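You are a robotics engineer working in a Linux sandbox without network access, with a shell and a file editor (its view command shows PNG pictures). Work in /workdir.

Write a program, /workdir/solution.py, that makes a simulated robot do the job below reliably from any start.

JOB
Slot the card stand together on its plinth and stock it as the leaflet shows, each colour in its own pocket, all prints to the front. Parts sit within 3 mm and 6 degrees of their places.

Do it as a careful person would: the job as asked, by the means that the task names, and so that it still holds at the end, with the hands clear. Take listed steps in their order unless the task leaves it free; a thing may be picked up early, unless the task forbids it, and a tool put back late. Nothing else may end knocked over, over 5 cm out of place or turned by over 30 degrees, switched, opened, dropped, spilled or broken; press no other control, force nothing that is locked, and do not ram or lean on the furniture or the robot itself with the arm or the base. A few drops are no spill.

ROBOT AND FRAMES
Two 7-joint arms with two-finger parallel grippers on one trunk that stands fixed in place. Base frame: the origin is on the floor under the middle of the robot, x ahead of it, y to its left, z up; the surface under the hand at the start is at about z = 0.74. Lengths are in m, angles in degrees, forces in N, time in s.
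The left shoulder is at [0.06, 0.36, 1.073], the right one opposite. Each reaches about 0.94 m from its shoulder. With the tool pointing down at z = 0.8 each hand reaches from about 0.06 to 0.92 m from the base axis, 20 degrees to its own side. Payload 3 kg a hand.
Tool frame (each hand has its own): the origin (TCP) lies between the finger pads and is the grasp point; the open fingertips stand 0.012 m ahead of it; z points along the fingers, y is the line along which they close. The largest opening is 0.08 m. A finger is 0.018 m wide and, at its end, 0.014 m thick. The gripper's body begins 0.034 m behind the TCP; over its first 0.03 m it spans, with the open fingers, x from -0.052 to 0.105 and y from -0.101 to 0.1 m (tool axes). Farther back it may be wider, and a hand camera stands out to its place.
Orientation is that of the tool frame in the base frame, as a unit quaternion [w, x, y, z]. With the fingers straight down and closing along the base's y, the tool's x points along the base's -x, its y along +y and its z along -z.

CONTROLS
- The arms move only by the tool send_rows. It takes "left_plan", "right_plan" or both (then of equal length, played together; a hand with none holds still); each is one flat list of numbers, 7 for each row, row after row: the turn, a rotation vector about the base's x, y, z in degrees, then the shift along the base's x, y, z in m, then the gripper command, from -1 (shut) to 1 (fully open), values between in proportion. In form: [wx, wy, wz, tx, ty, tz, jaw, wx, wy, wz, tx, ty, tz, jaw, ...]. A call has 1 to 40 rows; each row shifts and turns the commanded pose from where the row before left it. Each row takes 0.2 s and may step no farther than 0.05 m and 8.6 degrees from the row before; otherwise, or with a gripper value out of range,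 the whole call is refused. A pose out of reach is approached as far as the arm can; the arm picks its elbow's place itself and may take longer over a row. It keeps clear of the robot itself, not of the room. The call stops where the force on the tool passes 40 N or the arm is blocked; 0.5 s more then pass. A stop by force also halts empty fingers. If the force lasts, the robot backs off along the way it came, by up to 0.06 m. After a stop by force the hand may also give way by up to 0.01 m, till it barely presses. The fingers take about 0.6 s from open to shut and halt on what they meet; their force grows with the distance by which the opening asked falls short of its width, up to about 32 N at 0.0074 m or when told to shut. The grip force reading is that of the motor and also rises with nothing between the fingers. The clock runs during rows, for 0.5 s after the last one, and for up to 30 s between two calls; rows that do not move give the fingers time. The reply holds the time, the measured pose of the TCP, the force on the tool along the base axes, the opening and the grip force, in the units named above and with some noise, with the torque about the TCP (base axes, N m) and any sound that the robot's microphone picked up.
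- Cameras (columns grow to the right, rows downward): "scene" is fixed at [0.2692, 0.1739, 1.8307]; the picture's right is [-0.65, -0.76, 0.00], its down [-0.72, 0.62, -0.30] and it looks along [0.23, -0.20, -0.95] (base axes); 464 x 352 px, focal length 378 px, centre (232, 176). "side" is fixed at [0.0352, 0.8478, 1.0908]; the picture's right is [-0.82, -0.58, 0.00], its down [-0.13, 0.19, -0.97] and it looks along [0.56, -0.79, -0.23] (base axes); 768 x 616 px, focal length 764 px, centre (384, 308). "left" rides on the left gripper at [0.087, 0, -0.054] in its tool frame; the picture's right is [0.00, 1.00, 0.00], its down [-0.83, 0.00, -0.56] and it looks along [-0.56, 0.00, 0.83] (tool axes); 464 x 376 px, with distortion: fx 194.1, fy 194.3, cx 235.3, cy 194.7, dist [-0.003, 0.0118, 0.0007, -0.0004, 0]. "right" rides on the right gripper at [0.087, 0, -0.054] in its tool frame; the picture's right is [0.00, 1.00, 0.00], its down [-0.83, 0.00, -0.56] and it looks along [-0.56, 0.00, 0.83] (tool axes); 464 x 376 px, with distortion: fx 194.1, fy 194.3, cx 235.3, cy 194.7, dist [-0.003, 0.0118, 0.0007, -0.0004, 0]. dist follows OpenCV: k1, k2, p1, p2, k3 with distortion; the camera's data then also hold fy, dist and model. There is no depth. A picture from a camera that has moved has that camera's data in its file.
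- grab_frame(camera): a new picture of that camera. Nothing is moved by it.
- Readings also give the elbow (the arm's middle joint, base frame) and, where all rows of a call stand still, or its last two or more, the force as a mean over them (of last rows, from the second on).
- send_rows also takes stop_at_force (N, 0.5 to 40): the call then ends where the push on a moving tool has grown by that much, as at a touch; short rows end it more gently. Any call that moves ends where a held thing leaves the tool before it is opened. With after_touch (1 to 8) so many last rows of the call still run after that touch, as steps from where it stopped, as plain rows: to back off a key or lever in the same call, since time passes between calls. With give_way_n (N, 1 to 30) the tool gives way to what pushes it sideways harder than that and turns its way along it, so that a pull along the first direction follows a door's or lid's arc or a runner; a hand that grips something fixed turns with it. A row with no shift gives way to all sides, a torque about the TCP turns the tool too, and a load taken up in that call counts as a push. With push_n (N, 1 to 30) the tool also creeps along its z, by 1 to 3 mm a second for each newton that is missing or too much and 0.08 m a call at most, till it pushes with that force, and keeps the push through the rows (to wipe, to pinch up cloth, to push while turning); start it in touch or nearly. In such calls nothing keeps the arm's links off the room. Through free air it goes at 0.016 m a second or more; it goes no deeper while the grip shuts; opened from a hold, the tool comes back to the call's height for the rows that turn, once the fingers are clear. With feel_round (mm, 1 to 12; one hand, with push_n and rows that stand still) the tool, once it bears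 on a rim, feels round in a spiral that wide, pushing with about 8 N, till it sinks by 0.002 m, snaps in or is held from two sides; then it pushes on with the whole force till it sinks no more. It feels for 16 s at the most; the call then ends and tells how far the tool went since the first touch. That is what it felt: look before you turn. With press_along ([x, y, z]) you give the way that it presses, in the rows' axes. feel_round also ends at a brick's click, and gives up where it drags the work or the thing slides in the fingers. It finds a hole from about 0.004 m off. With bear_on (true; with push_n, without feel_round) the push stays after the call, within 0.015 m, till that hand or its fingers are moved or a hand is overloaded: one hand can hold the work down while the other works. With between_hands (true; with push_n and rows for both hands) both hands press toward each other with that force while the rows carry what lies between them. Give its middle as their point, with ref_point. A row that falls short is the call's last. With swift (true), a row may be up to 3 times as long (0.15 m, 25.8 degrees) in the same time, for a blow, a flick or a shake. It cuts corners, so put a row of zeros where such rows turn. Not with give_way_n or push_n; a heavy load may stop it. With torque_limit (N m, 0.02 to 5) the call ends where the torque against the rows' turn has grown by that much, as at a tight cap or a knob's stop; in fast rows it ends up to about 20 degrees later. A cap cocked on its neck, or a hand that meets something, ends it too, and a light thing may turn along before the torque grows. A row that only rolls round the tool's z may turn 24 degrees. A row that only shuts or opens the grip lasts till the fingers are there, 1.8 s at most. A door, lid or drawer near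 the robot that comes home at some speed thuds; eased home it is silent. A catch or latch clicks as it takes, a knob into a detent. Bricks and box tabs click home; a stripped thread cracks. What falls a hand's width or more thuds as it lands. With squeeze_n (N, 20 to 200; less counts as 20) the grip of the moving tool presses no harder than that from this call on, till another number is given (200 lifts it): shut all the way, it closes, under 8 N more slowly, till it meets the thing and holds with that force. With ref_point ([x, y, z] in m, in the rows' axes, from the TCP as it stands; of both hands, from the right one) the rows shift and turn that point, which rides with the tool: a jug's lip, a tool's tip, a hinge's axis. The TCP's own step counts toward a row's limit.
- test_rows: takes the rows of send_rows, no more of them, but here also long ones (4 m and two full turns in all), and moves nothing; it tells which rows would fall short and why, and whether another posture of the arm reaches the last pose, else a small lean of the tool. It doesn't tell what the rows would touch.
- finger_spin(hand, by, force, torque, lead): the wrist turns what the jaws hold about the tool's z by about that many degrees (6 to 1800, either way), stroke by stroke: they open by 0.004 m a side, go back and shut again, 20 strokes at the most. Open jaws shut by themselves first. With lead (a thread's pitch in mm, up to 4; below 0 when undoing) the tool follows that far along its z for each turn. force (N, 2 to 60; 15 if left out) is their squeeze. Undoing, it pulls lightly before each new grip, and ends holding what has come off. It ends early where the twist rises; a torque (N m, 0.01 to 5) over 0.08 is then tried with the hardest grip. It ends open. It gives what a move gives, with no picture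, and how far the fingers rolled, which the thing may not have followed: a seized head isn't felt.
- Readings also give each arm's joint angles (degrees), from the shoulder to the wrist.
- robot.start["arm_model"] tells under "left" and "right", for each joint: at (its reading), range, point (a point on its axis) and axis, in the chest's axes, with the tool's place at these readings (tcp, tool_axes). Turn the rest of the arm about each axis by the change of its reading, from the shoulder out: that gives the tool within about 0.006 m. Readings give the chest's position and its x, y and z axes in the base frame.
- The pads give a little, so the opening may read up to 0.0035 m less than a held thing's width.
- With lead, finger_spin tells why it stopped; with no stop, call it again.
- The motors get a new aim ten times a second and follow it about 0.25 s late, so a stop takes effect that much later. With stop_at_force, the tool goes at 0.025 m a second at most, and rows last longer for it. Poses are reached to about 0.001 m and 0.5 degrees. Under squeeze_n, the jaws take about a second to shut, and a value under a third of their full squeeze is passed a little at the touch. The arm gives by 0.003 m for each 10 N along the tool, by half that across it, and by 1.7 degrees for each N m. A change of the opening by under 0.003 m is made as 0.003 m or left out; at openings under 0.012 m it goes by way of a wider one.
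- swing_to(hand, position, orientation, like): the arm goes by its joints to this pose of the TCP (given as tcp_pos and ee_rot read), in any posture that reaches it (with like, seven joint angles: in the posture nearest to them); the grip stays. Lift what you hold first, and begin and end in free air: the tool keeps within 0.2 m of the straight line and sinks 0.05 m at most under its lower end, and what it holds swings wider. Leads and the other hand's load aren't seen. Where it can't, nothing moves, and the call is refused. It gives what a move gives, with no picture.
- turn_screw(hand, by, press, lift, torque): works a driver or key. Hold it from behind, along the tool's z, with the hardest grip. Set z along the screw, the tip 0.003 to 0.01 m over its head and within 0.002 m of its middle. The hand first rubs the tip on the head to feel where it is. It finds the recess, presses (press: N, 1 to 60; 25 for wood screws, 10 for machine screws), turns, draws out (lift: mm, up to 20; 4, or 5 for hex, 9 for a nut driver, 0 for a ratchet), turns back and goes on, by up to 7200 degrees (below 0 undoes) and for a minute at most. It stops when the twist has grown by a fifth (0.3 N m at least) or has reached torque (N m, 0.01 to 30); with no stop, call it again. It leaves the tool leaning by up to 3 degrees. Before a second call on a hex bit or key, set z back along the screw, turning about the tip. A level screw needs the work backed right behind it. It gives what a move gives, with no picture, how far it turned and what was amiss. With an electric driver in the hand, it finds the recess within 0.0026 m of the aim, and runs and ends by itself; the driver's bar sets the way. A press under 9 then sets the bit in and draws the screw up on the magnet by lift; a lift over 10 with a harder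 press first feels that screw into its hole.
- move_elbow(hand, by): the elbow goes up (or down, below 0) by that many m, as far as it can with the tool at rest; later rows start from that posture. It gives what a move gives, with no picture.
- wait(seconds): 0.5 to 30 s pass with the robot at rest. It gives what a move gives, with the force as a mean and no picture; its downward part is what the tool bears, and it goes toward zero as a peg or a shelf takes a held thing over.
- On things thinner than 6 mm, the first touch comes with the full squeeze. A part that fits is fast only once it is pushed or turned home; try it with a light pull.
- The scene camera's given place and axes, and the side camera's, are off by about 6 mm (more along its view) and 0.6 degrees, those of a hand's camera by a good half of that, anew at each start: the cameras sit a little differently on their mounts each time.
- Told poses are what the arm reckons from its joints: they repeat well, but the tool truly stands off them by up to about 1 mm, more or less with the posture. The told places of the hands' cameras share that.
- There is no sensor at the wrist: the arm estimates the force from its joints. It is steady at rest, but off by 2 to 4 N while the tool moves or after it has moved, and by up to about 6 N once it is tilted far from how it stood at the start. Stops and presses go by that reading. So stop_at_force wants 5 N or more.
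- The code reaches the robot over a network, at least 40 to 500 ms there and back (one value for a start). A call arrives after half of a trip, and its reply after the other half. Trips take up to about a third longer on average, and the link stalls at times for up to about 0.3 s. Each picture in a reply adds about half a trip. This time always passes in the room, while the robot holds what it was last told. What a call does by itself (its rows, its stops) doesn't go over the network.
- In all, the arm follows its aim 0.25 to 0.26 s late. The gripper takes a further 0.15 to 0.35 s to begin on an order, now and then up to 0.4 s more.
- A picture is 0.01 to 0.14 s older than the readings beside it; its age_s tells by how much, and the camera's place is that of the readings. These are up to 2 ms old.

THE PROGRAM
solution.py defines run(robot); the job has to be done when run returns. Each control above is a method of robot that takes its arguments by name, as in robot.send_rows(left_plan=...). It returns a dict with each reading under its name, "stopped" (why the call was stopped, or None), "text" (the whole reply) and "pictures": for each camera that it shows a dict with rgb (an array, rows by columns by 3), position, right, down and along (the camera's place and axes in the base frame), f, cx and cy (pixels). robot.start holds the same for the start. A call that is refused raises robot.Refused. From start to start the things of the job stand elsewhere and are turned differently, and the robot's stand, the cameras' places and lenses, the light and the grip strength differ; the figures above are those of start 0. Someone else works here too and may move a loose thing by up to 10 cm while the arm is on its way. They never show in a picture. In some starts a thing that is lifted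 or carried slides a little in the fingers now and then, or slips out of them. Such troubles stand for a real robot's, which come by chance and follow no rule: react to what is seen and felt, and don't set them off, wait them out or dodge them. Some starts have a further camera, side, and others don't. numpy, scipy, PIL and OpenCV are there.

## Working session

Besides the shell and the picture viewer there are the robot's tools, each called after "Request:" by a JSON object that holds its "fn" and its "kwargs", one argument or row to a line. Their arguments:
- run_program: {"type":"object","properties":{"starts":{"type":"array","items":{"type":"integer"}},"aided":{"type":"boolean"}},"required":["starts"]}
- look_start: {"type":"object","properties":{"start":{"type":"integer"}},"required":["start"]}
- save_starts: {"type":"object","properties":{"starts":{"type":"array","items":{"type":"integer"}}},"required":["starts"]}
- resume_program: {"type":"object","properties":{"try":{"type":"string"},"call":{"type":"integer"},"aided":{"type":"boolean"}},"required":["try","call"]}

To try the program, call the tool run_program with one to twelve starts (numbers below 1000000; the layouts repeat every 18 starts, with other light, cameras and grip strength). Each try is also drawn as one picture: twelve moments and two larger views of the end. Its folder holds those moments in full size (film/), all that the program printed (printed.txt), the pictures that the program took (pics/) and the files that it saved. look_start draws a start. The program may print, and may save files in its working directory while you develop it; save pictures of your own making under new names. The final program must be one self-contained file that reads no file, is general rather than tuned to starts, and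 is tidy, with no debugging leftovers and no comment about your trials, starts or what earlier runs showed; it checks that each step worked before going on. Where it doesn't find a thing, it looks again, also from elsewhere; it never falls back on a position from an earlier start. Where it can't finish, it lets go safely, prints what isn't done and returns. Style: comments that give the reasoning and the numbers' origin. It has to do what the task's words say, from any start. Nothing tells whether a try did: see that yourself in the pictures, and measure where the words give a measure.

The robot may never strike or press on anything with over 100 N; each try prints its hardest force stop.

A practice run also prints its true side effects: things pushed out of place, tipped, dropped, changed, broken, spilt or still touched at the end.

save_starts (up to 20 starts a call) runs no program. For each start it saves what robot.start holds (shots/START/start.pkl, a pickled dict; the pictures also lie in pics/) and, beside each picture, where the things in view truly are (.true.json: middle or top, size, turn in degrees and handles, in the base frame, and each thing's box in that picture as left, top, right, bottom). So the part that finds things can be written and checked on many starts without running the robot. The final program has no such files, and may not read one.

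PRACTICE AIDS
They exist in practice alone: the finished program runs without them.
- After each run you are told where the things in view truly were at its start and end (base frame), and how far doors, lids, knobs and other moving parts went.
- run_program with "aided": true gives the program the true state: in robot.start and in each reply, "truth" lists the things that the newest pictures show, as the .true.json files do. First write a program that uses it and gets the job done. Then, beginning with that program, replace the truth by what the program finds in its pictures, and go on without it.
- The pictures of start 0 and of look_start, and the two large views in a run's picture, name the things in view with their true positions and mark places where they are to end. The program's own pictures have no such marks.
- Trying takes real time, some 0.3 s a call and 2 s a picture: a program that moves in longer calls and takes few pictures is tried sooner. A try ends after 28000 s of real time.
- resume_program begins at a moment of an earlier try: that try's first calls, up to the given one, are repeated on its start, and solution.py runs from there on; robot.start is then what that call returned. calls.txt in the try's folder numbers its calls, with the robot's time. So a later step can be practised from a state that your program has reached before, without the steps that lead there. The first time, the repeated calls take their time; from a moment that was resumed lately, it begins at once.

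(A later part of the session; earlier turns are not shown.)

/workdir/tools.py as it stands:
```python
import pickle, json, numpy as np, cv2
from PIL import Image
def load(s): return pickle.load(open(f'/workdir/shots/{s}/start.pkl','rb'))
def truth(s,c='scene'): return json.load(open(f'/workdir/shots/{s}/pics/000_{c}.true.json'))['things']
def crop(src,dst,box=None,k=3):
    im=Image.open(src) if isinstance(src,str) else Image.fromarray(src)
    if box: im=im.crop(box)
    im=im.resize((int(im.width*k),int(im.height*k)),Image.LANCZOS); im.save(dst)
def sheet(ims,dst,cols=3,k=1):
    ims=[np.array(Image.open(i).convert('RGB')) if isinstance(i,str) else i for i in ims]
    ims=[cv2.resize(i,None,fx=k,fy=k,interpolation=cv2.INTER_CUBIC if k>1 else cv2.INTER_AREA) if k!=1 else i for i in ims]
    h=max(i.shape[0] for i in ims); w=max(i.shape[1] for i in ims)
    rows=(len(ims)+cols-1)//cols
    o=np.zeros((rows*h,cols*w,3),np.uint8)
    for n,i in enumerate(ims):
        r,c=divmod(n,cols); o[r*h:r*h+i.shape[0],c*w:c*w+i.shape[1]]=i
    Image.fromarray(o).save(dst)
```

View /workdir/v/a.png

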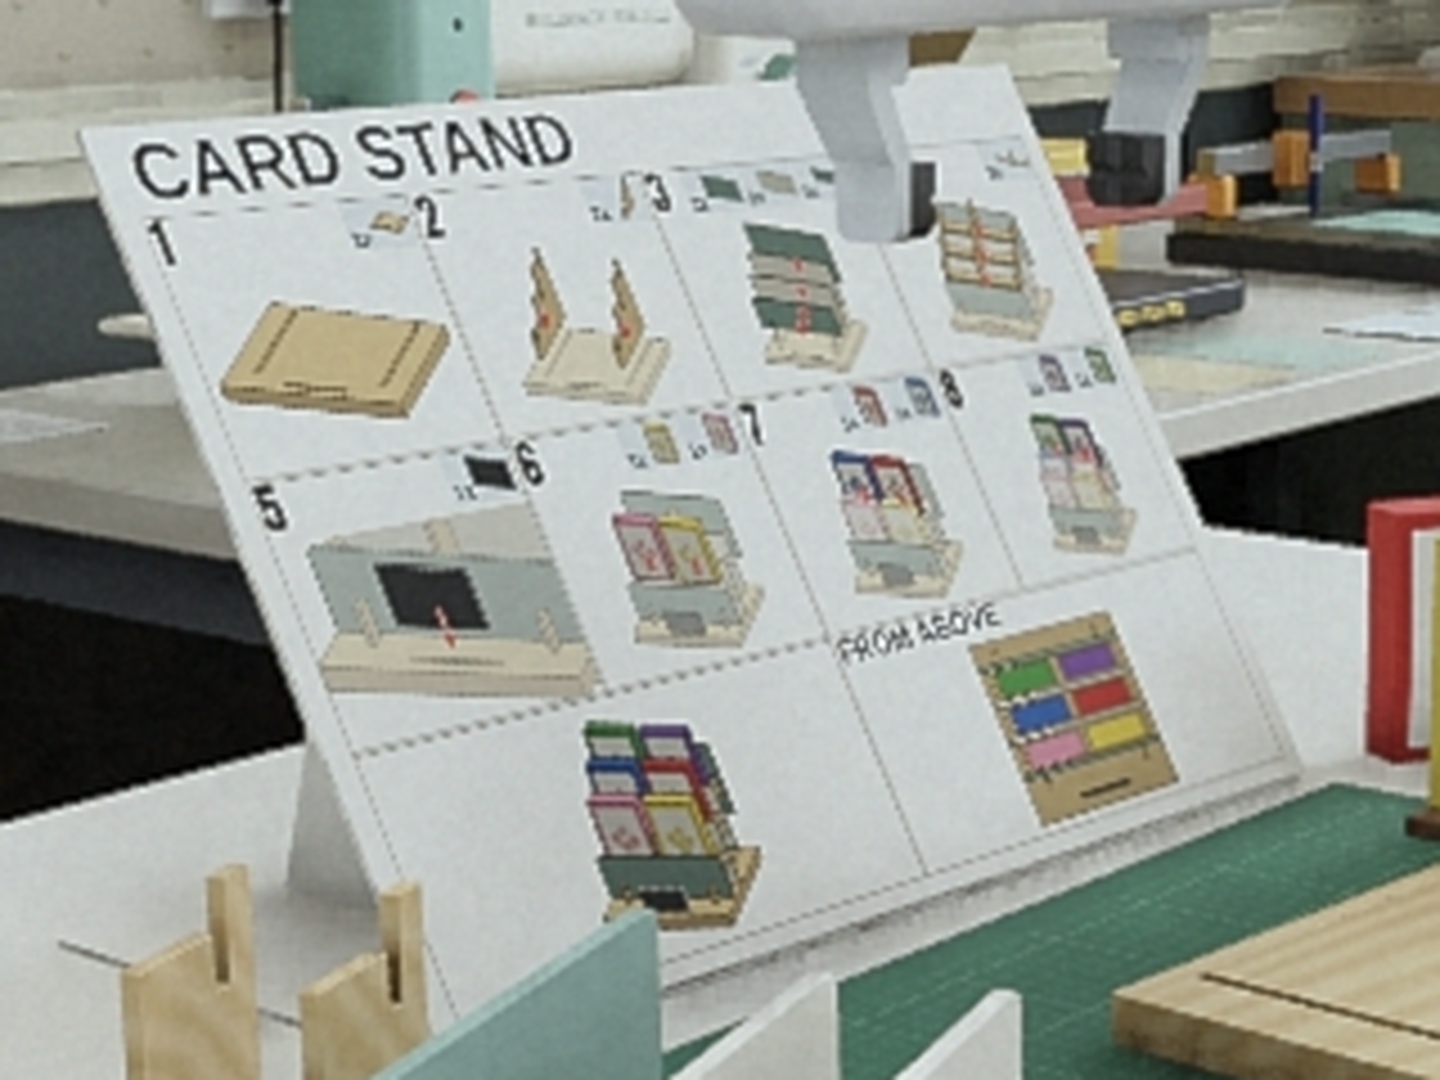

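View /workdir/v/b.png

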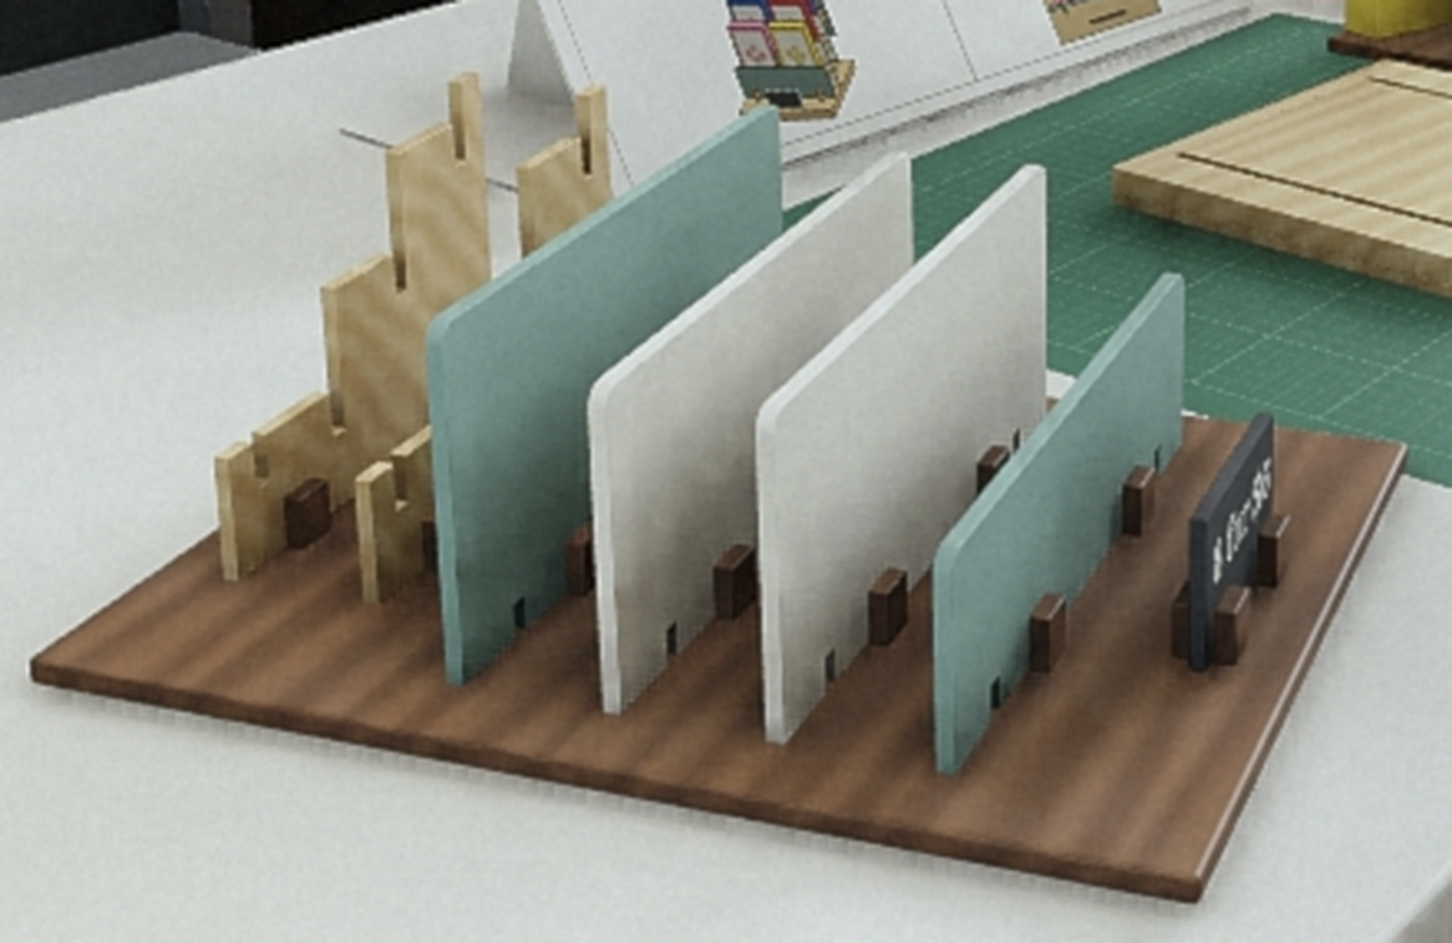

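View /workdir/v/c.png

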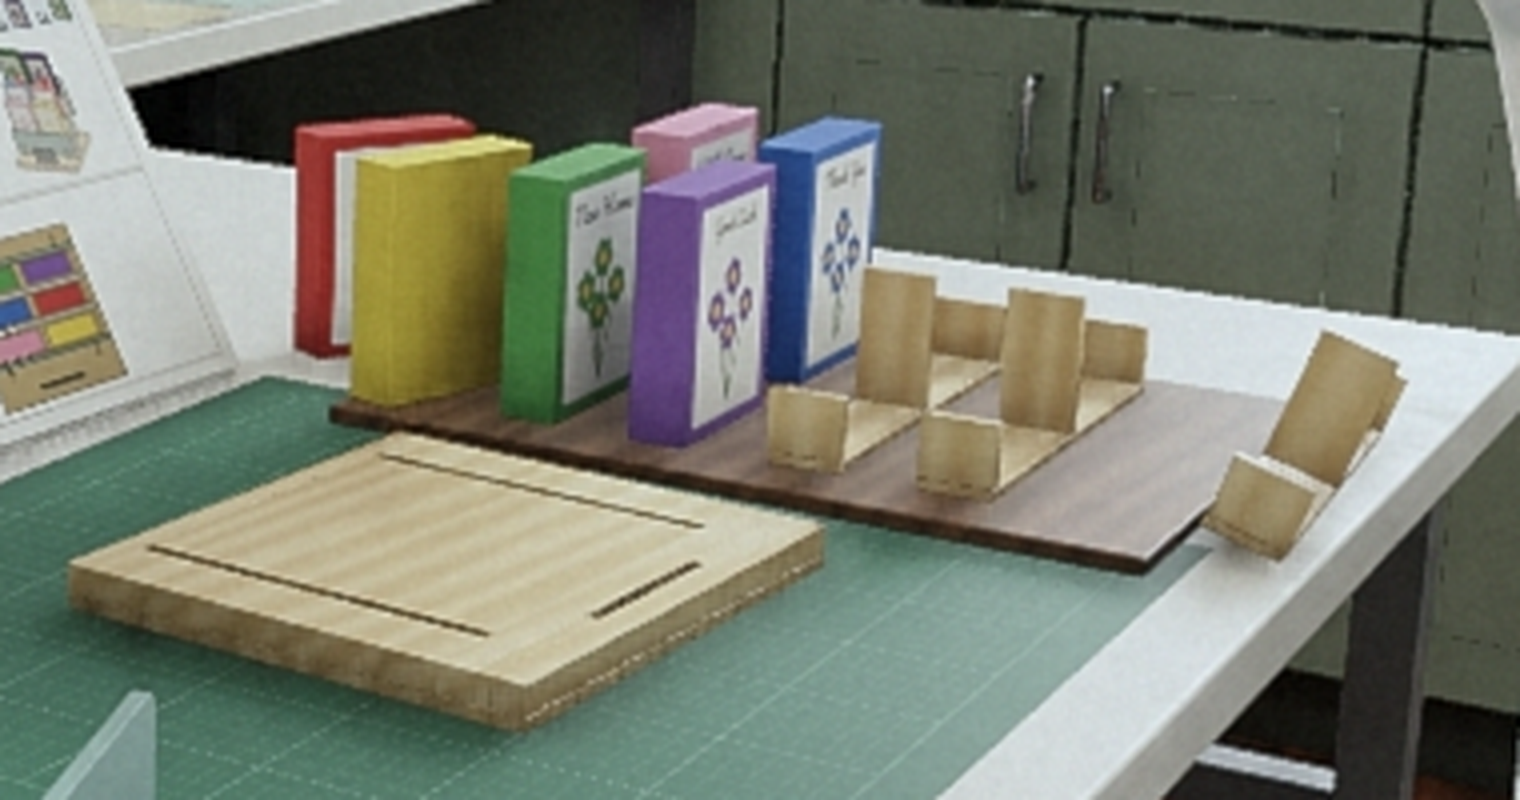

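View /workdir/v/d.png

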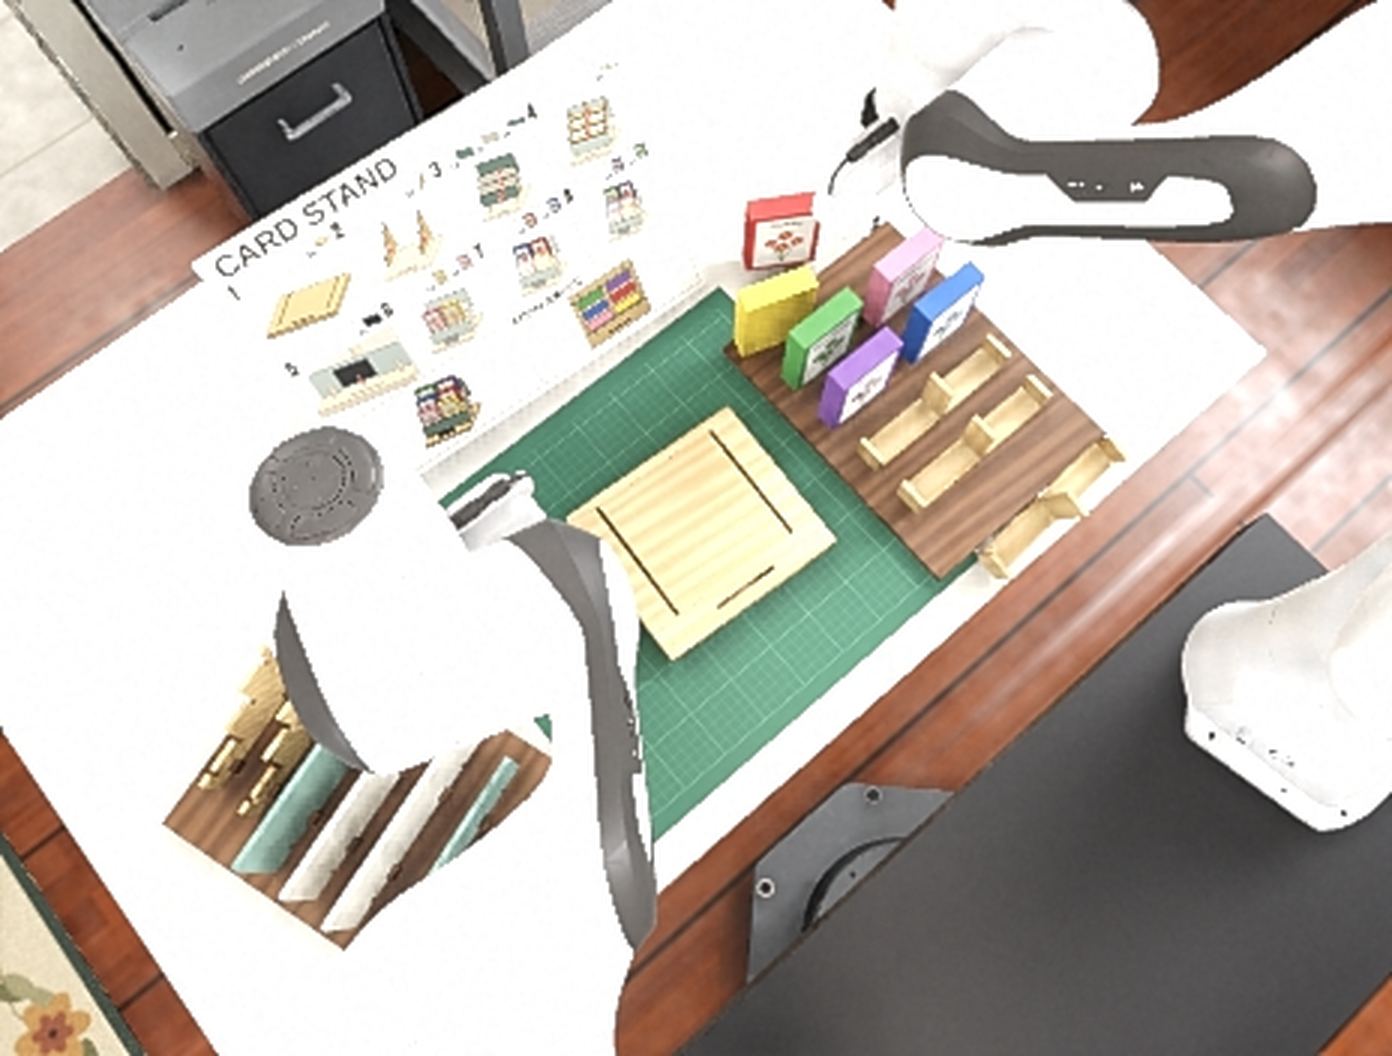

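```bash
cd /workdir; python3 -c "
from tools import *
sheet([f'shots/{s}/pics/000_scene.png' for s in range(0,9)],'v/a.png',3,1.3)
sheet([f'shots/{s}/pics/000_scene.png' for s in range(9,18)],'v/b.png',3,1.3)
for s in range(18):
    st=load(s)
    print('==',s,st['left_tcp_pos'],st['right_tcp_pos'],st['chest position'],list(st['pictures']), np.round(st['pictures']['scene']['position'],2),st['pictures']['scene']['f'],st['pictures']['left']['f'],st['pictures']['left']['rgb'].shape)
    T={}
    for c in st['pictures']:
        for t in truth(s,c): T[(t['name'],tuple(t['centre']))]=t
    for t in T.values():
        if s<3 or t['name'] in('card stand plinth','price sign','pocket shelf','note card pack') or t['tilt']: print('  ',t['name'][:10],t['centre'],t['size'] if s<3 else '',t['yaw'],t['tilt'] or '')
"
```

```text
== 0 [0.5329, 0.1982, 1.0144] [0.5741, -0.3198, 1.0046] [-0.0, 0.0, 1.0731] ['scene', 'right', 'left', 'side'] [0.27 0.17 1.83] 377.9 194.1 (376, 464, 3)
   card stand [0.516, -0.044, 0.748] [0.2, 0.178, 0.016] -94.0 
   price sign [0.38, 0.315, 0.77] [0.07, 0.005, 0.044] -72.0 
   low cross  [0.423, 0.329, 0.777] [0.196, 0.005, 0.058] -72.0 
   cross boar [0.466, 0.342, 0.792] [0.196, 0.005, 0.088] -72.0 
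   cross boar [0.509, 0.356, 0.792] [0.196, 0.005, 0.088] -72.0 
   tall cross [0.552, 0.37, 0.797] [0.196, 0.005, 0.099] -72.0 
   stepped ch [0.595, 0.384, 0.802] [0.136, 0.005, 0.109] -72.0 
   stepped ch [0.637, 0.398, 0.802] [0.136, 0.005, 0.109] -72.0 
   pocket she [0.3, -0.325, 0.773] [0.181, 0.03, 0.06] -87.0 19
   pocket she [0.404, -0.31, 0.778] [0.181, 0.03, 0.06] -90.0 
   pocket she [0.463, -0.31, 0.778] [0.181, 0.03, 0.06] -90.0 
   note card  [0.578, -0.366, 0.798] [0.076, 0.024, 0.1] -90.0 
   note card  [0.632, -0.24, 0.798] [0.076, 0.024, 0.1] 72.0 
   note card  [0.522, -0.366, 0.798] [0.076, 0.024, 0.1] -90.0 
   note card  [0.7, -0.311, 0.79] [0.076, 0.024, 0.1] -121.0 
   note card  [0.578, -0.254, 0.798] [0.076, 0.024, 0.1] -90.0 
== 1 [0.4796, 0.0747, 1.0406] [0.4708, -0.2846, 1.0008] [0.0001, -0.0003, 1.0729] ['scene', 'right', 'left', 'side'] [0.56 0.19 1.82] 322.1 194.1 (376, 464, 3)
   card stand [0.528, -0.066, 0.748] [0.2, 0.178, 0.016] -90.0 
   price sign [0.383, 0.251, 0.77] [0.07, 0.005, 0.044] -96.0 
   low cross  [0.428, 0.246, 0.777] [0.196, 0.005, 0.058] -96.0 
   cross boar [0.473, 0.241, 0.792] [0.196, 0.005, 0.088] -96.0 
   cross boar [0.518, 0.236, 0.792] [0.196, 0.005, 0.088] -96.0 
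   tall cross [0.562, 0.231, 0.797] [0.196, 0.005, 0.099] -96.0 
   stepped ch [0.607, 0.226, 0.802] [0.136, 0.005, 0.109] -96.0 
   stepped ch [0.652, 0.221, 0.802] [0.136, 0.005, 0.109] -96.0 
   pocket she [0.345, -0.36, 0.778] [0.181, 0.03, 0.06] -90.0 
   pocket she [0.404, -0.36, 0.778] [0.181, 0.03, 0.06] -90.0 
   pocket she [0.463, -0.36, 0.778] [0.181, 0.03, 0.06] -90.0 
   note card  [0.624, -0.543, 0.752] [0.076, 0.024, 0.1] -2.0 90
   note card  [0.701, -0.405, 0.79] [0.076, 0.024, 0.1] 46.0 
   note card  [0.525, -0.472, 0.798] [0.076, 0.024, 0.1] 75.0 
   note card  [0.791, -0.304, 0.79] [0.076, 0.024, 0.1] 0.0 
   note card  [0.578, -0.304, 0.798] [0.076, 0.024, 0.1] -90.0 
== 2 [0.6611, 0.1612, 0.9839] [0.5561, -0.2466, 1.0208] [0.0002, 0.0, 1.0731] ['scene', 'right', 'left', 'side'] [0.58 0.12 1.86] 273.2 194.1 (376, 464, 3)
   card stand [0.618, -0.04, 0.748] [0.2, 0.178, 0.016] -95.0 
   price sign [0.48, 0.283, 0.77] [0.07, 0.005, 0.044] -70.0 
   low cross  [0.522, 0.298, 0.777] [0.196, 0.005, 0.058] -70.0 
   cross boar [0.564, 0.314, 0.792] [0.196, 0.005, 0.088] -70.0 
   cross boar [0.607, 0.329, 0.792] [0.196, 0.005, 0.088] -70.0 
   tall cross [0.649, 0.344, 0.797] [0.196, 0.005, 0.099] -70.0 
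   stepped ch [0.691, 0.359, 0.802] [0.136, 0.005, 0.109] -70.0 
   stepped ch [0.734, 0.374, 0.802] [0.136, 0.005, 0.109] -70.0 
   pocket she [0.455, -0.375, 0.778] [0.181, 0.03, 0.06] -86.0 
   pocket she [0.504, -0.31, 0.778] [0.181, 0.03, 0.06] -90.0 
   pocket she [0.572, -0.337, 0.778] [0.181, 0.03, 0.06] -94.0 
   note card  [0.796, -0.441, 0.79] [0.076, 0.024, 0.1] -54.0 
   note card  [0.804, -0.347, 0.79] [0.076, 0.024, 0.1] 29.0 
   note card  [0.622, -0.366, 0.798] [0.076, 0.024, 0.1] -90.0 
   note card  [0.813, -0.219, 0.768] [0.076, 0.024, 0.1] 50.0 90
   note card  [0.678, -0.254, 0.798] [0.076, 0.024, 0.1] -90.0 
== 3 [0.5379, 0.1959, 0.9844] [0.5677, -0.2561, 1.0397] [0.0002, 0.0, 1.0731] ['scene', 'right', 'left', 'side'] [ 0.05 -0.62  1.48] 430.2 194.1 (376, 464, 3)
   card stand [0.464, -0.015, 0.748]  -95.0 
   price sign [0.314, 0.242, 0.77]  -82.0 
   pocket she [0.295, -0.31, 0.778]  -90.0 
   pocket she [0.354, -0.31, 0.778]  -90.0 
   pocket she [0.413, -0.31, 0.778]  -90.0 
   note card  [0.537, -0.418, 0.798]  167.0 
   note card  [0.533, -0.144, 0.766]  51.0 87
   note card  [0.472, -0.366, 0.798]  -90.0 
   note card  [0.654, -0.356, 0.79]  -17.0 
   note card  [0.528, -0.254, 0.798]  -90.0 
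== 4 [0.575, 0.23, 1.0471] [0.6167, -0.2862, 1.0641] [0.0001, 0.0001, 1.0729] ['scene', 'right', 'left', 'side'] [ 0.06 -0.03  1.81] 427.6 194.1 (376, 464, 3)
   card stand [0.472, -0.012, 0.748]  -88.0 
   price sign [0.31, 0.23, 0.77]  -78.0 
   pocket she [0.293, -0.37, 0.778]  79.0 
   pocket she [0.359, -0.321, 0.778]  -90.0 
   pocket she [0.418, -0.322, 0.778]  -90.0 
   note card  [0.615, -0.512, 0.752]  -136.0 90
   note card  [0.678, -0.275, 0.752]  70.0 90
   note card  [0.476, -0.378, 0.798]  -90.0 
   note card  [0.675, -0.382, 0.752]  69.0 90
   note card  [0.53, -0.204, 0.798]  104.0 
== 5 [0.5648, 0.2388, 1.029] [0.6074, -0.2513, 1.0307] [-0.0001, 0.0001, 1.073] ['scene', 'right', 'left', 'side'] [0.08 0.01 1.82] 418.1 194.1 (376, 464, 3)
   card stand [0.457, -0.013, 0.748]  -92.0 
   price sign [0.316, 0.361, 0.77]  -100.0 
   pocket she [0.295, -0.26, 0.778]  -90.0 
   pocket she [0.354, -0.26, 0.778]  -90.0 
   pocket she [0.413, -0.26, 0.778]  -90.0 
   note card  [0.543, -0.445, 0.752]  -151.0 90
   note card  [0.568, -0.195, 0.798]  90.0 
   note card  [0.395, -0.415, 0.79]  42.0 
   note card  [0.652, -0.329, 0.79]  127.0 
   note card  [0.528, -0.204, 0.798]  -90.0 
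== 6 [0.5695, 0.2094, 1.0528] [0.5102, -0.2468, 1.0305] [0.0, -0.0, 1.073] ['scene', 'right', 'left', 'side'] [0.23 0.41 2.09] 473.0 194.1 (376, 464, 3)
   card stand [0.571, 0.018, 0.748]  -87.0 
   price sign [0.414, 0.271, 0.77]  -74.0 
   pocket she [0.395, -0.26, 0.778]  -90.0 
   pocket she [0.454, -0.26, 0.778]  -90.0 
   pocket she [0.513, -0.26, 0.778]  -90.0 
   note card  [0.746, -0.39, 0.79]  136.0 
   note card  [0.766, -0.283, 0.79]  149.0 
   note card  [0.572, -0.316, 0.798]  -90.0 
   note card  [0.724, -0.161, 0.796]  -163.0 9
   note card  [0.628, -0.204, 0.798]  -90.0 
== 7 [0.6316, 0.2049, 1.0121] [0.5502, -0.3317, 1.0255] [-0.0001, 0.0001, 1.0729] ['scene', 'right', 'left', 'side'] [0.15 0.06 1.8 ] 394.0 194.1 (376, 464, 3)
   card stand [0.458, -0.002, 0.748]  -102.0 
   price sign [0.315, 0.293, 0.77]  -76.0 
   pocket she [0.295, -0.31, 0.778]  -90.0 
   pocket she [0.354, -0.31, 0.778]  -90.0 
   pocket she [0.413, -0.31, 0.778]  -90.0 
   note card  [0.539, -0.397, 0.798]  96.0 
   note card  [0.587, -0.335, 0.798]  -81.0 
   note card  [0.472, -0.366, 0.798]  -90.0 
   note card  [0.738, -0.367, 0.79]  32.0 
   note card  [0.528, -0.254, 0.798]  -90.0 
== 8 [0.6398, 0.2279, 0.981] [0.5956, -0.2106, 1.0376] [-0.0001, 0.0002, 1.0729] ['scene', 'right', 'left', 'side'] [ 0.17 -0.02  1.83] 385.4 194.1 (376, 464, 3)
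   card stand [0.457, 0.035, 0.748]  -95.0 
   price sign [0.324, 0.374, 0.77]  -91.0 
   pocket she [0.288, -0.308, 0.778]  -89.0 
   pocket she [0.354, -0.26, 0.778]  -90.0 
   pocket she [0.417, -0.24, 0.778]  -79.0 
   note card  [0.547, -0.447, 0.79]  -71.0 
   note card  [0.67, -0.212, 0.752]  98.0 90
   note card  [0.472, -0.316, 0.798]  -90.0 
   note card  [0.551, -0.111, 0.79]  180.0 
   note card  [0.528, -0.204, 0.798]  -90.0 
== 9 [0.5543, 0.3216, 1.0499] [0.6657, -0.1645, 1.0226] [-0.0001, 0.0001, 1.0729] ['scene', 'right', 'left', 'side'] [ 0.15 -0.02  1.81] 404.0 194.1 (376, 464, 3)
   card stand [0.514, 0.102, 0.748]  -87.0 
   price sign [0.358, 0.397, 0.77]  -99.0 
   pocket she [0.329, -0.284, 0.778]  105.0 
   pocket she [0.404, -0.26, 0.778]  -90.0 
   pocket she [0.463, -0.26, 0.778]  -90.0 
   note card  [0.552, -0.443, 0.79]  -148.0 
   note card  [0.642, -0.18, 0.798]  139.0 
   note card  [0.522, -0.316, 0.798]  -90.0 
   note card  [0.653, -0.297, 0.798]  14.0 
   note card  [0.578, -0.204, 0.798]  -90.0 
== 10 [0.4788, 0.2864, 1.0347] [0.5925, -0.1623, 1.0384] [-0.0, 0.0001, 1.0729] ['scene', 'right', 'left', 'side'] [0.08 0.32 2.13] 483.6 194.1 (376, 464, 3)
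   card stand [0.508, 0.081, 0.748]  -93.0 
   price sign [0.382, 0.449, 0.77]  -100.0 
   pocket she [0.319, -0.251, 0.777]  -106.0 12
   pocket she [0.404, -0.21, 0.778]  -90.0 
   pocket she [0.463, -0.21, 0.778]  -90.0 
   note card  [0.579, -0.221, 0.798]  -107.0 
   note card  [0.619, -0.06, 0.79]  4.0 
   note card  [0.522, -0.266, 0.798]  -90.0 
   note card  [0.704, -0.221, 0.756]  142.0 93
   note card  [0.592, -0.132, 0.798]  -153.0 
== 11 [0.5545, 0.3386, 1.0183] [0.5277, -0.2316, 0.9941] [-0.0001, 0.0, 1.073] ['scene', 'right', 'left', 'side'] [0.11 0.1  1.79] 425.7 194.1 (376, 464, 3)
   card stand [0.508, 0.077, 0.748]  -92.0 
   price sign [0.371, 0.397, 0.77]  -105.0 
   pocket she [0.345, -0.21, 0.778]  -90.0 
   pocket she [0.404, -0.21, 0.778]  -90.0 
   pocket she [0.463, -0.21, 0.778]  -90.0 
   note card  [0.555, -0.375, 0.765]  -55.0 82
   note card  [0.641, -0.176, 0.798]  122.0 
   note card  [0.457, -0.4, 0.752]  163.0 90
   note card  [0.77, -0.279, 0.79]  -70.0 
   note card  [0.578, -0.154, 0.798]  -90.0 
== 12 [0.5995, 0.2594, 1.0542] [0.4755, -0.2265, 1.0309] [-0.0, 0.0, 1.073] ['scene', 'right', 'left', 'side'] [ 0.72 -0.18  2.16] 464.6 194.1 (376, 464, 3)
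   card stand [0.57, -0.022, 0.748]  -84.0 
   price sign [0.435, 0.31, 0.77]  -100.0 
   pocket she [0.395, -0.31, 0.778]  -90.0 
   pocket she [0.454, -0.31, 0.778]  -90.0 
   pocket she [0.513, -0.31, 0.778]  -90.0 
   note card  [0.669, -0.458, 0.79]  -157.0 
   note card  [0.739, -0.328, 0.79]  -100.0 
   note card  [0.558, -0.473, 0.79]  -146.0 
   note card  [0.648, -0.355, 0.798]  -131.0 
   note card  [0.615, -0.132, 0.764]  7.0 75
== 13 [0.5671, 0.3088, 1.0378] [0.5015, -0.167, 1.0722] [0.0, 0.0002, 1.073] ['scene', 'right', 'left', 'side'] [ 0.8  -0.02  1.8 ] 409.4 194.1 (376, 464, 3)
   card stand [0.516, 0.065, 0.748]  -90.0 
   price sign [0.387, 0.319, 0.77]  -77.0 
   pocket she [0.304, -0.164, 0.774]  -97.0 12
   pocket she [0.404, -0.21, 0.778]  -90.0 
   pocket she [0.463, -0.21, 0.778]  -90.0 
   note card  [0.598, -0.399, 0.752]  -133.0 90
   note card  [0.701, -0.143, 0.768]  -89.0 72
   note card  [0.522, -0.266, 0.798]  -90.0 
   note card  [0.733, -0.25, 0.79]  60.0 
   note card  [0.578, -0.154, 0.798]  -90.0 
== 14 [0.4285, 0.284, 1.0473] [0.599, -0.2279, 1.0112] [-0.0001, -0.0001, 1.0729] ['scene', 'right', 'left', 'side'] [0.32 0.33 1.76] 311.3 194.1 (376, 464, 3)
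   card stand [0.602, 0.127, 0.748]  -89.0 
   price sign [0.461, 0.448, 0.77]  -105.0 
   pocket she [0.445, -0.21, 0.778]  -90.0 
   pocket she [0.496, -0.255, 0.778]  88.0 
   pocket she [0.563, -0.21, 0.778]  -90.0 
   note card  [0.678, -0.266, 0.798]  -90.0 
   note card  [0.753, -0.095, 0.798]  -170.0 
   note card  [0.622, -0.266, 0.798]  -90.0 
   note card  [0.75, -0.223, 0.798]  110.0 
   note card  [0.678, -0.154, 0.798]  -90.0 
== 15 [0.5119, 0.1948, 1.0304] [0.624, -0.3054, 1.0026] [-0.0001, 0.0, 1.0731] ['scene', 'right', 'left', 'side'] [0.4 0.4 2.1] 483.6 194.1 (376, 464, 3)
   card stand [0.5, -0.017, 0.748]  -106.0 
   price sign [0.38, 0.258, 0.77]  -92.0 
   pocket she [0.345, -0.31, 0.778]  -90.0 
   pocket she [0.404, -0.31, 0.778]  -90.0 
   pocket she [0.463, -0.31, 0.778]  -90.0 
   note card  [0.578, -0.366, 0.798]  -90.0 
   note card  [0.65, -0.219, 0.798]  -47.0 
   note card  [0.522, -0.366, 0.798]  -90.0 
   note card  [0.725, -0.383, 0.752]  -127.0 90
   note card  [0.578, -0.254, 0.798]  -90.0 
== 16 [0.6124, 0.2017, 1.0229] [0.5219, -0.2511, 1.0224] [-0.0, -0.0, 1.0729] ['scene', 'right', 'left', 'side'] [0.12 0.05 1.78] 400.9 194.1 (376, 464, 3)
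   card stand [0.468, -0.022, 0.748]  -87.0 
   price sign [0.31, 0.227, 0.77]  -75.0 
   pocket she [0.276, -0.261, 0.778]  -106.0 
   pocket she [0.349, -0.305, 0.778]  -92.0 
   pocket she [0.418, -0.359, 0.778]  -88.0 
   note card  [0.543, -0.391, 0.798]  -30.0 
   note card  [0.593, -0.31, 0.798]  3.0 
   note card  [0.467, -0.457, 0.795]  -102.0 8
   note card  [0.698, -0.323, 0.79]  22.0 
   note card  [0.54, -0.221, 0.798]  142.0 
== 17 [0.533, 0.1672, 1.0867] [0.5984, -0.2791, 1.0002] [-0.0001, -0.0001, 1.073] ['scene', 'right', 'left', 'side'] [ 0.15 -0.15  1.84] 445.2 194.1 (376, 464, 3)
   card stand [0.469, -0.024, 0.748]  -96.0 
   price sign [0.308, 0.271, 0.77]  -89.0 
   pocket she [0.295, -0.31, 0.778]  -90.0 
   pocket she [0.354, -0.31, 0.778]  -90.0 
   pocket she [0.413, -0.31, 0.778]  -90.0 
   note card  [0.616, -0.508, 0.752]  178.0 90
   note card  [0.712, -0.327, 0.79]  69.0 
   note card  [0.472, -0.366, 0.798]  -90.0 
   note card  [0.634, -0.376, 0.795]  16.0 7
   note card  [0.528, -0.254, 0.798]  -90.0 
```

View /workdir/v/a.png

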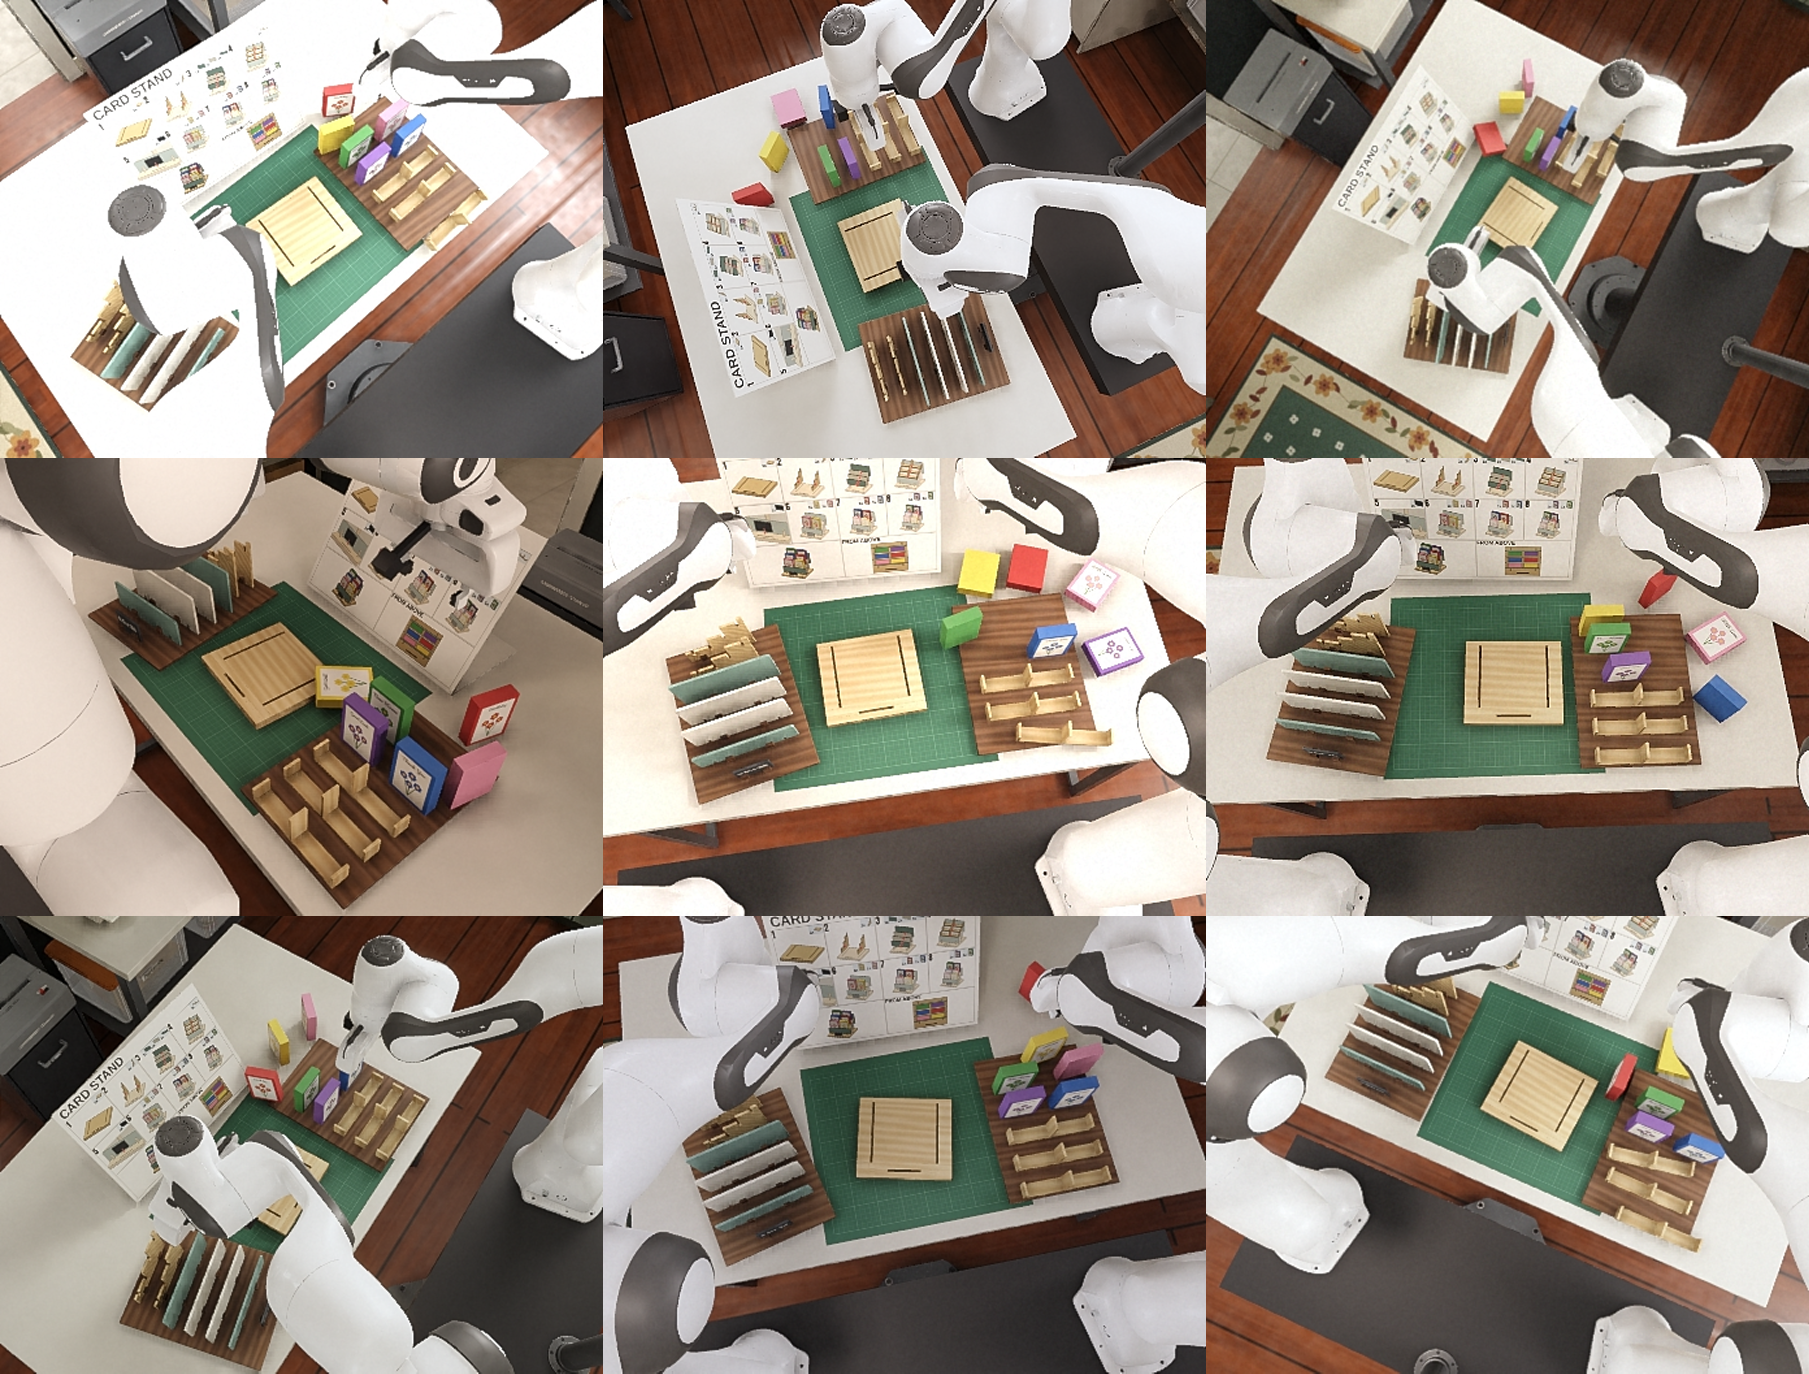

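View /workdir/v/b.png

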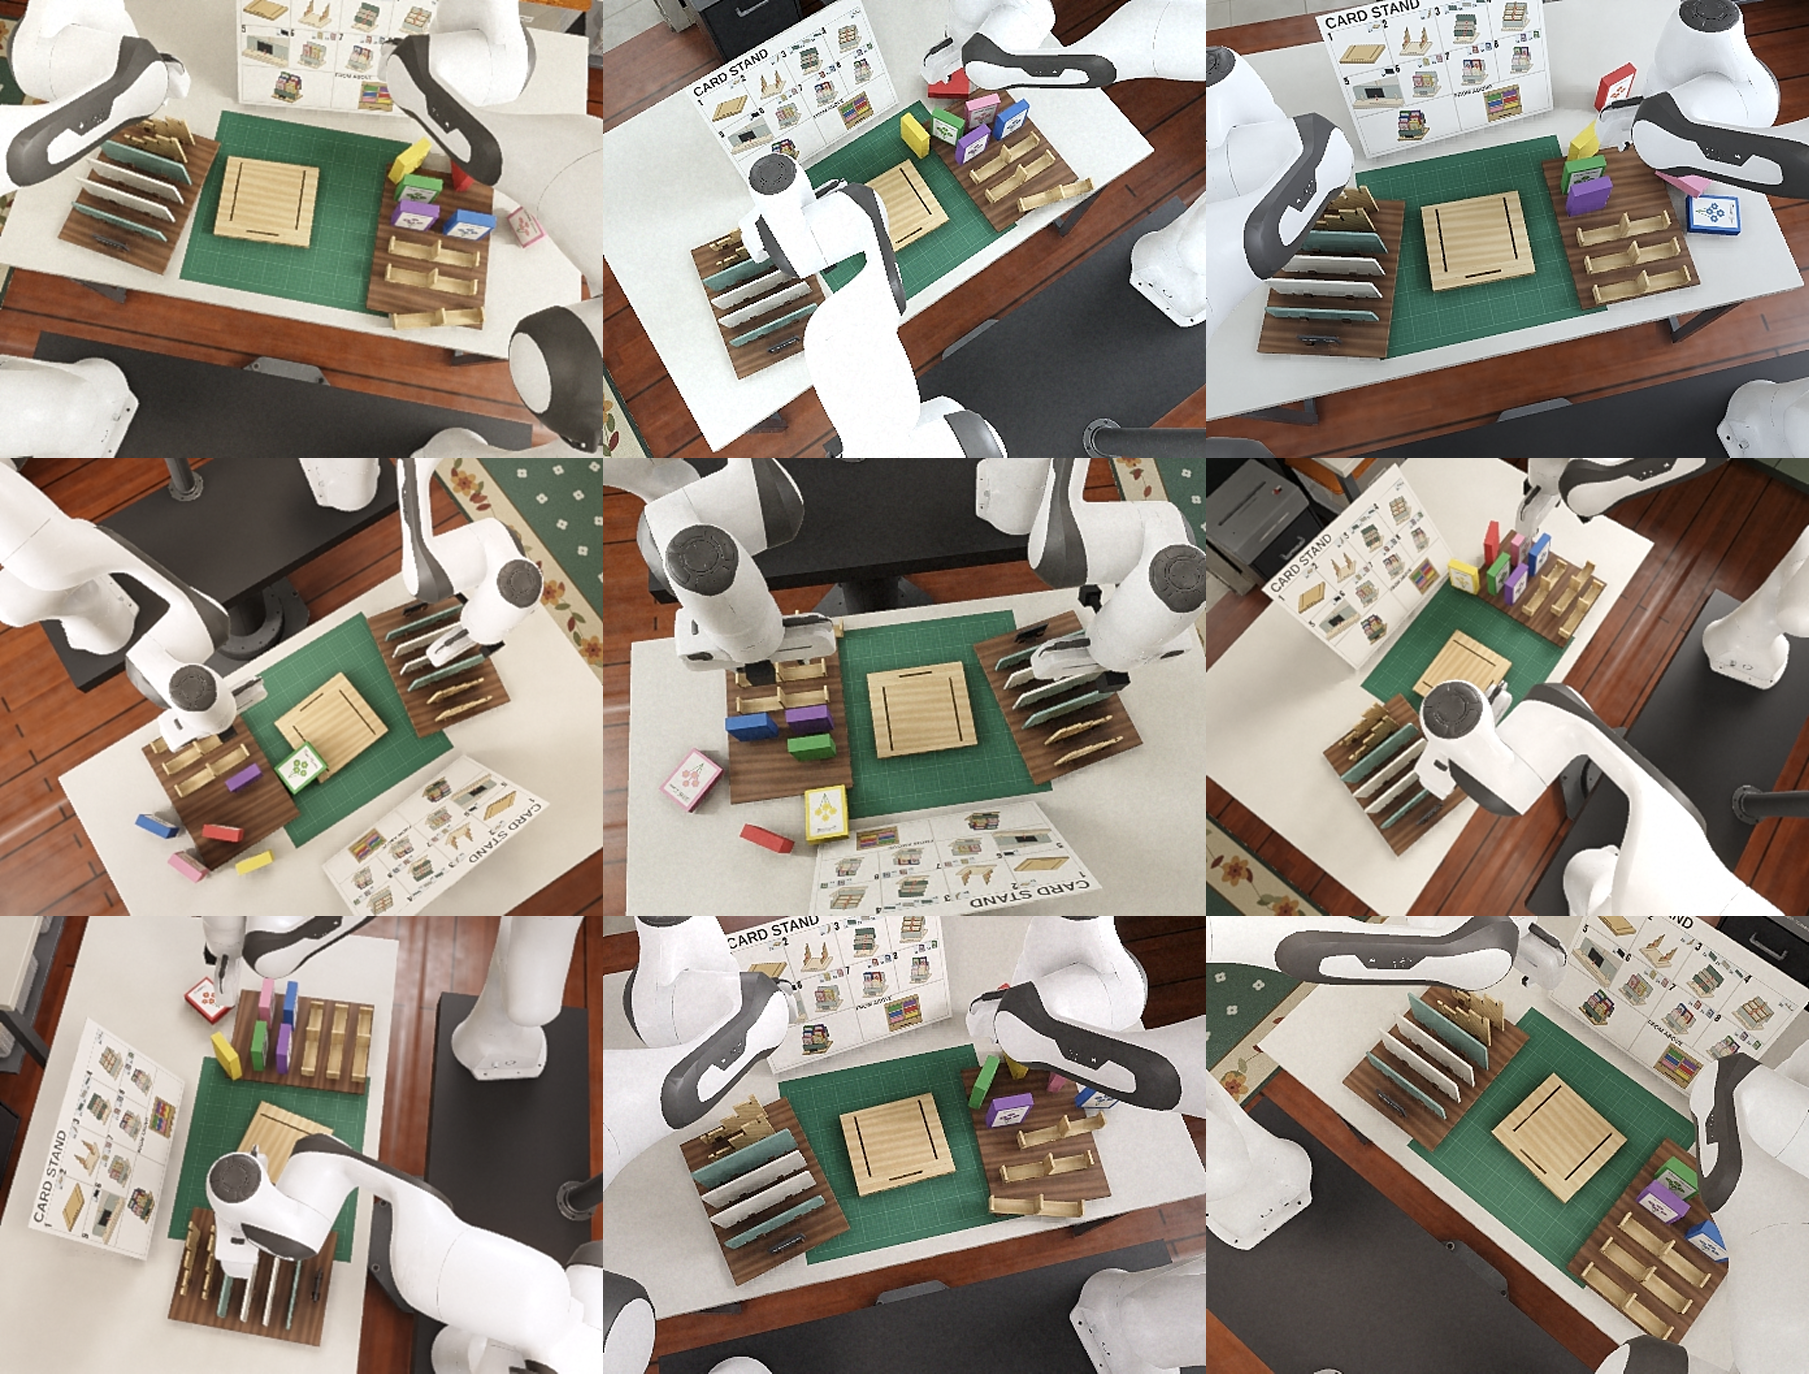

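Request:
{"fn": "look_start", "kwargs": {
  "start": 2
}}

```text
time_s: 0.0
left_tcp_pos: [0.6611, 0.1612, 0.9839]
left_ee_rot: [0.0, 0.0, 1.0, 0.0]
left_ft_force: [0.0, 0.0, 0.0]
left_moment: [0.0, 0.0, 0.0]
left_finger_gap: 0.0799
left_grip_force: 0.1
left_joint angles: [15.3, 19.5, 3.3, 105.5, -1.4, 55.0, 19.1]
left_elbow: [0.235, 0.3072, 1.3431]
right_tcp_pos: [0.5561, -0.2466, 1.0208]
right_ee_rot: [0.0, 0.0, 1.0, 0.0]
right_ft_force: [0.0, 0.0, 0.0]
right_moment: [0.0, 0.0, 0.0]
right_finger_gap: 0.0799
right_grip_force: 0.1
right_joint angles: [8.0, -3.2, 4.9, 130.2, 0.3, 53.0, 12.6]
right_elbow: [0.123, -0.3442, 1.3929]
chest position: [0.0002, 0.0, 1.0731]
chest axes: [[1.0, 0.0, 0.0], [0.0, 1.0, 0.0], [0.0, 0.0, 1.0]]
pictures: runs/002_start2/pics/000_scene.png, runs/002_start2/pics/000_right.png, runs/002_start2/pics/000_left.png, runs/002_start2/pics/000_side.png
```

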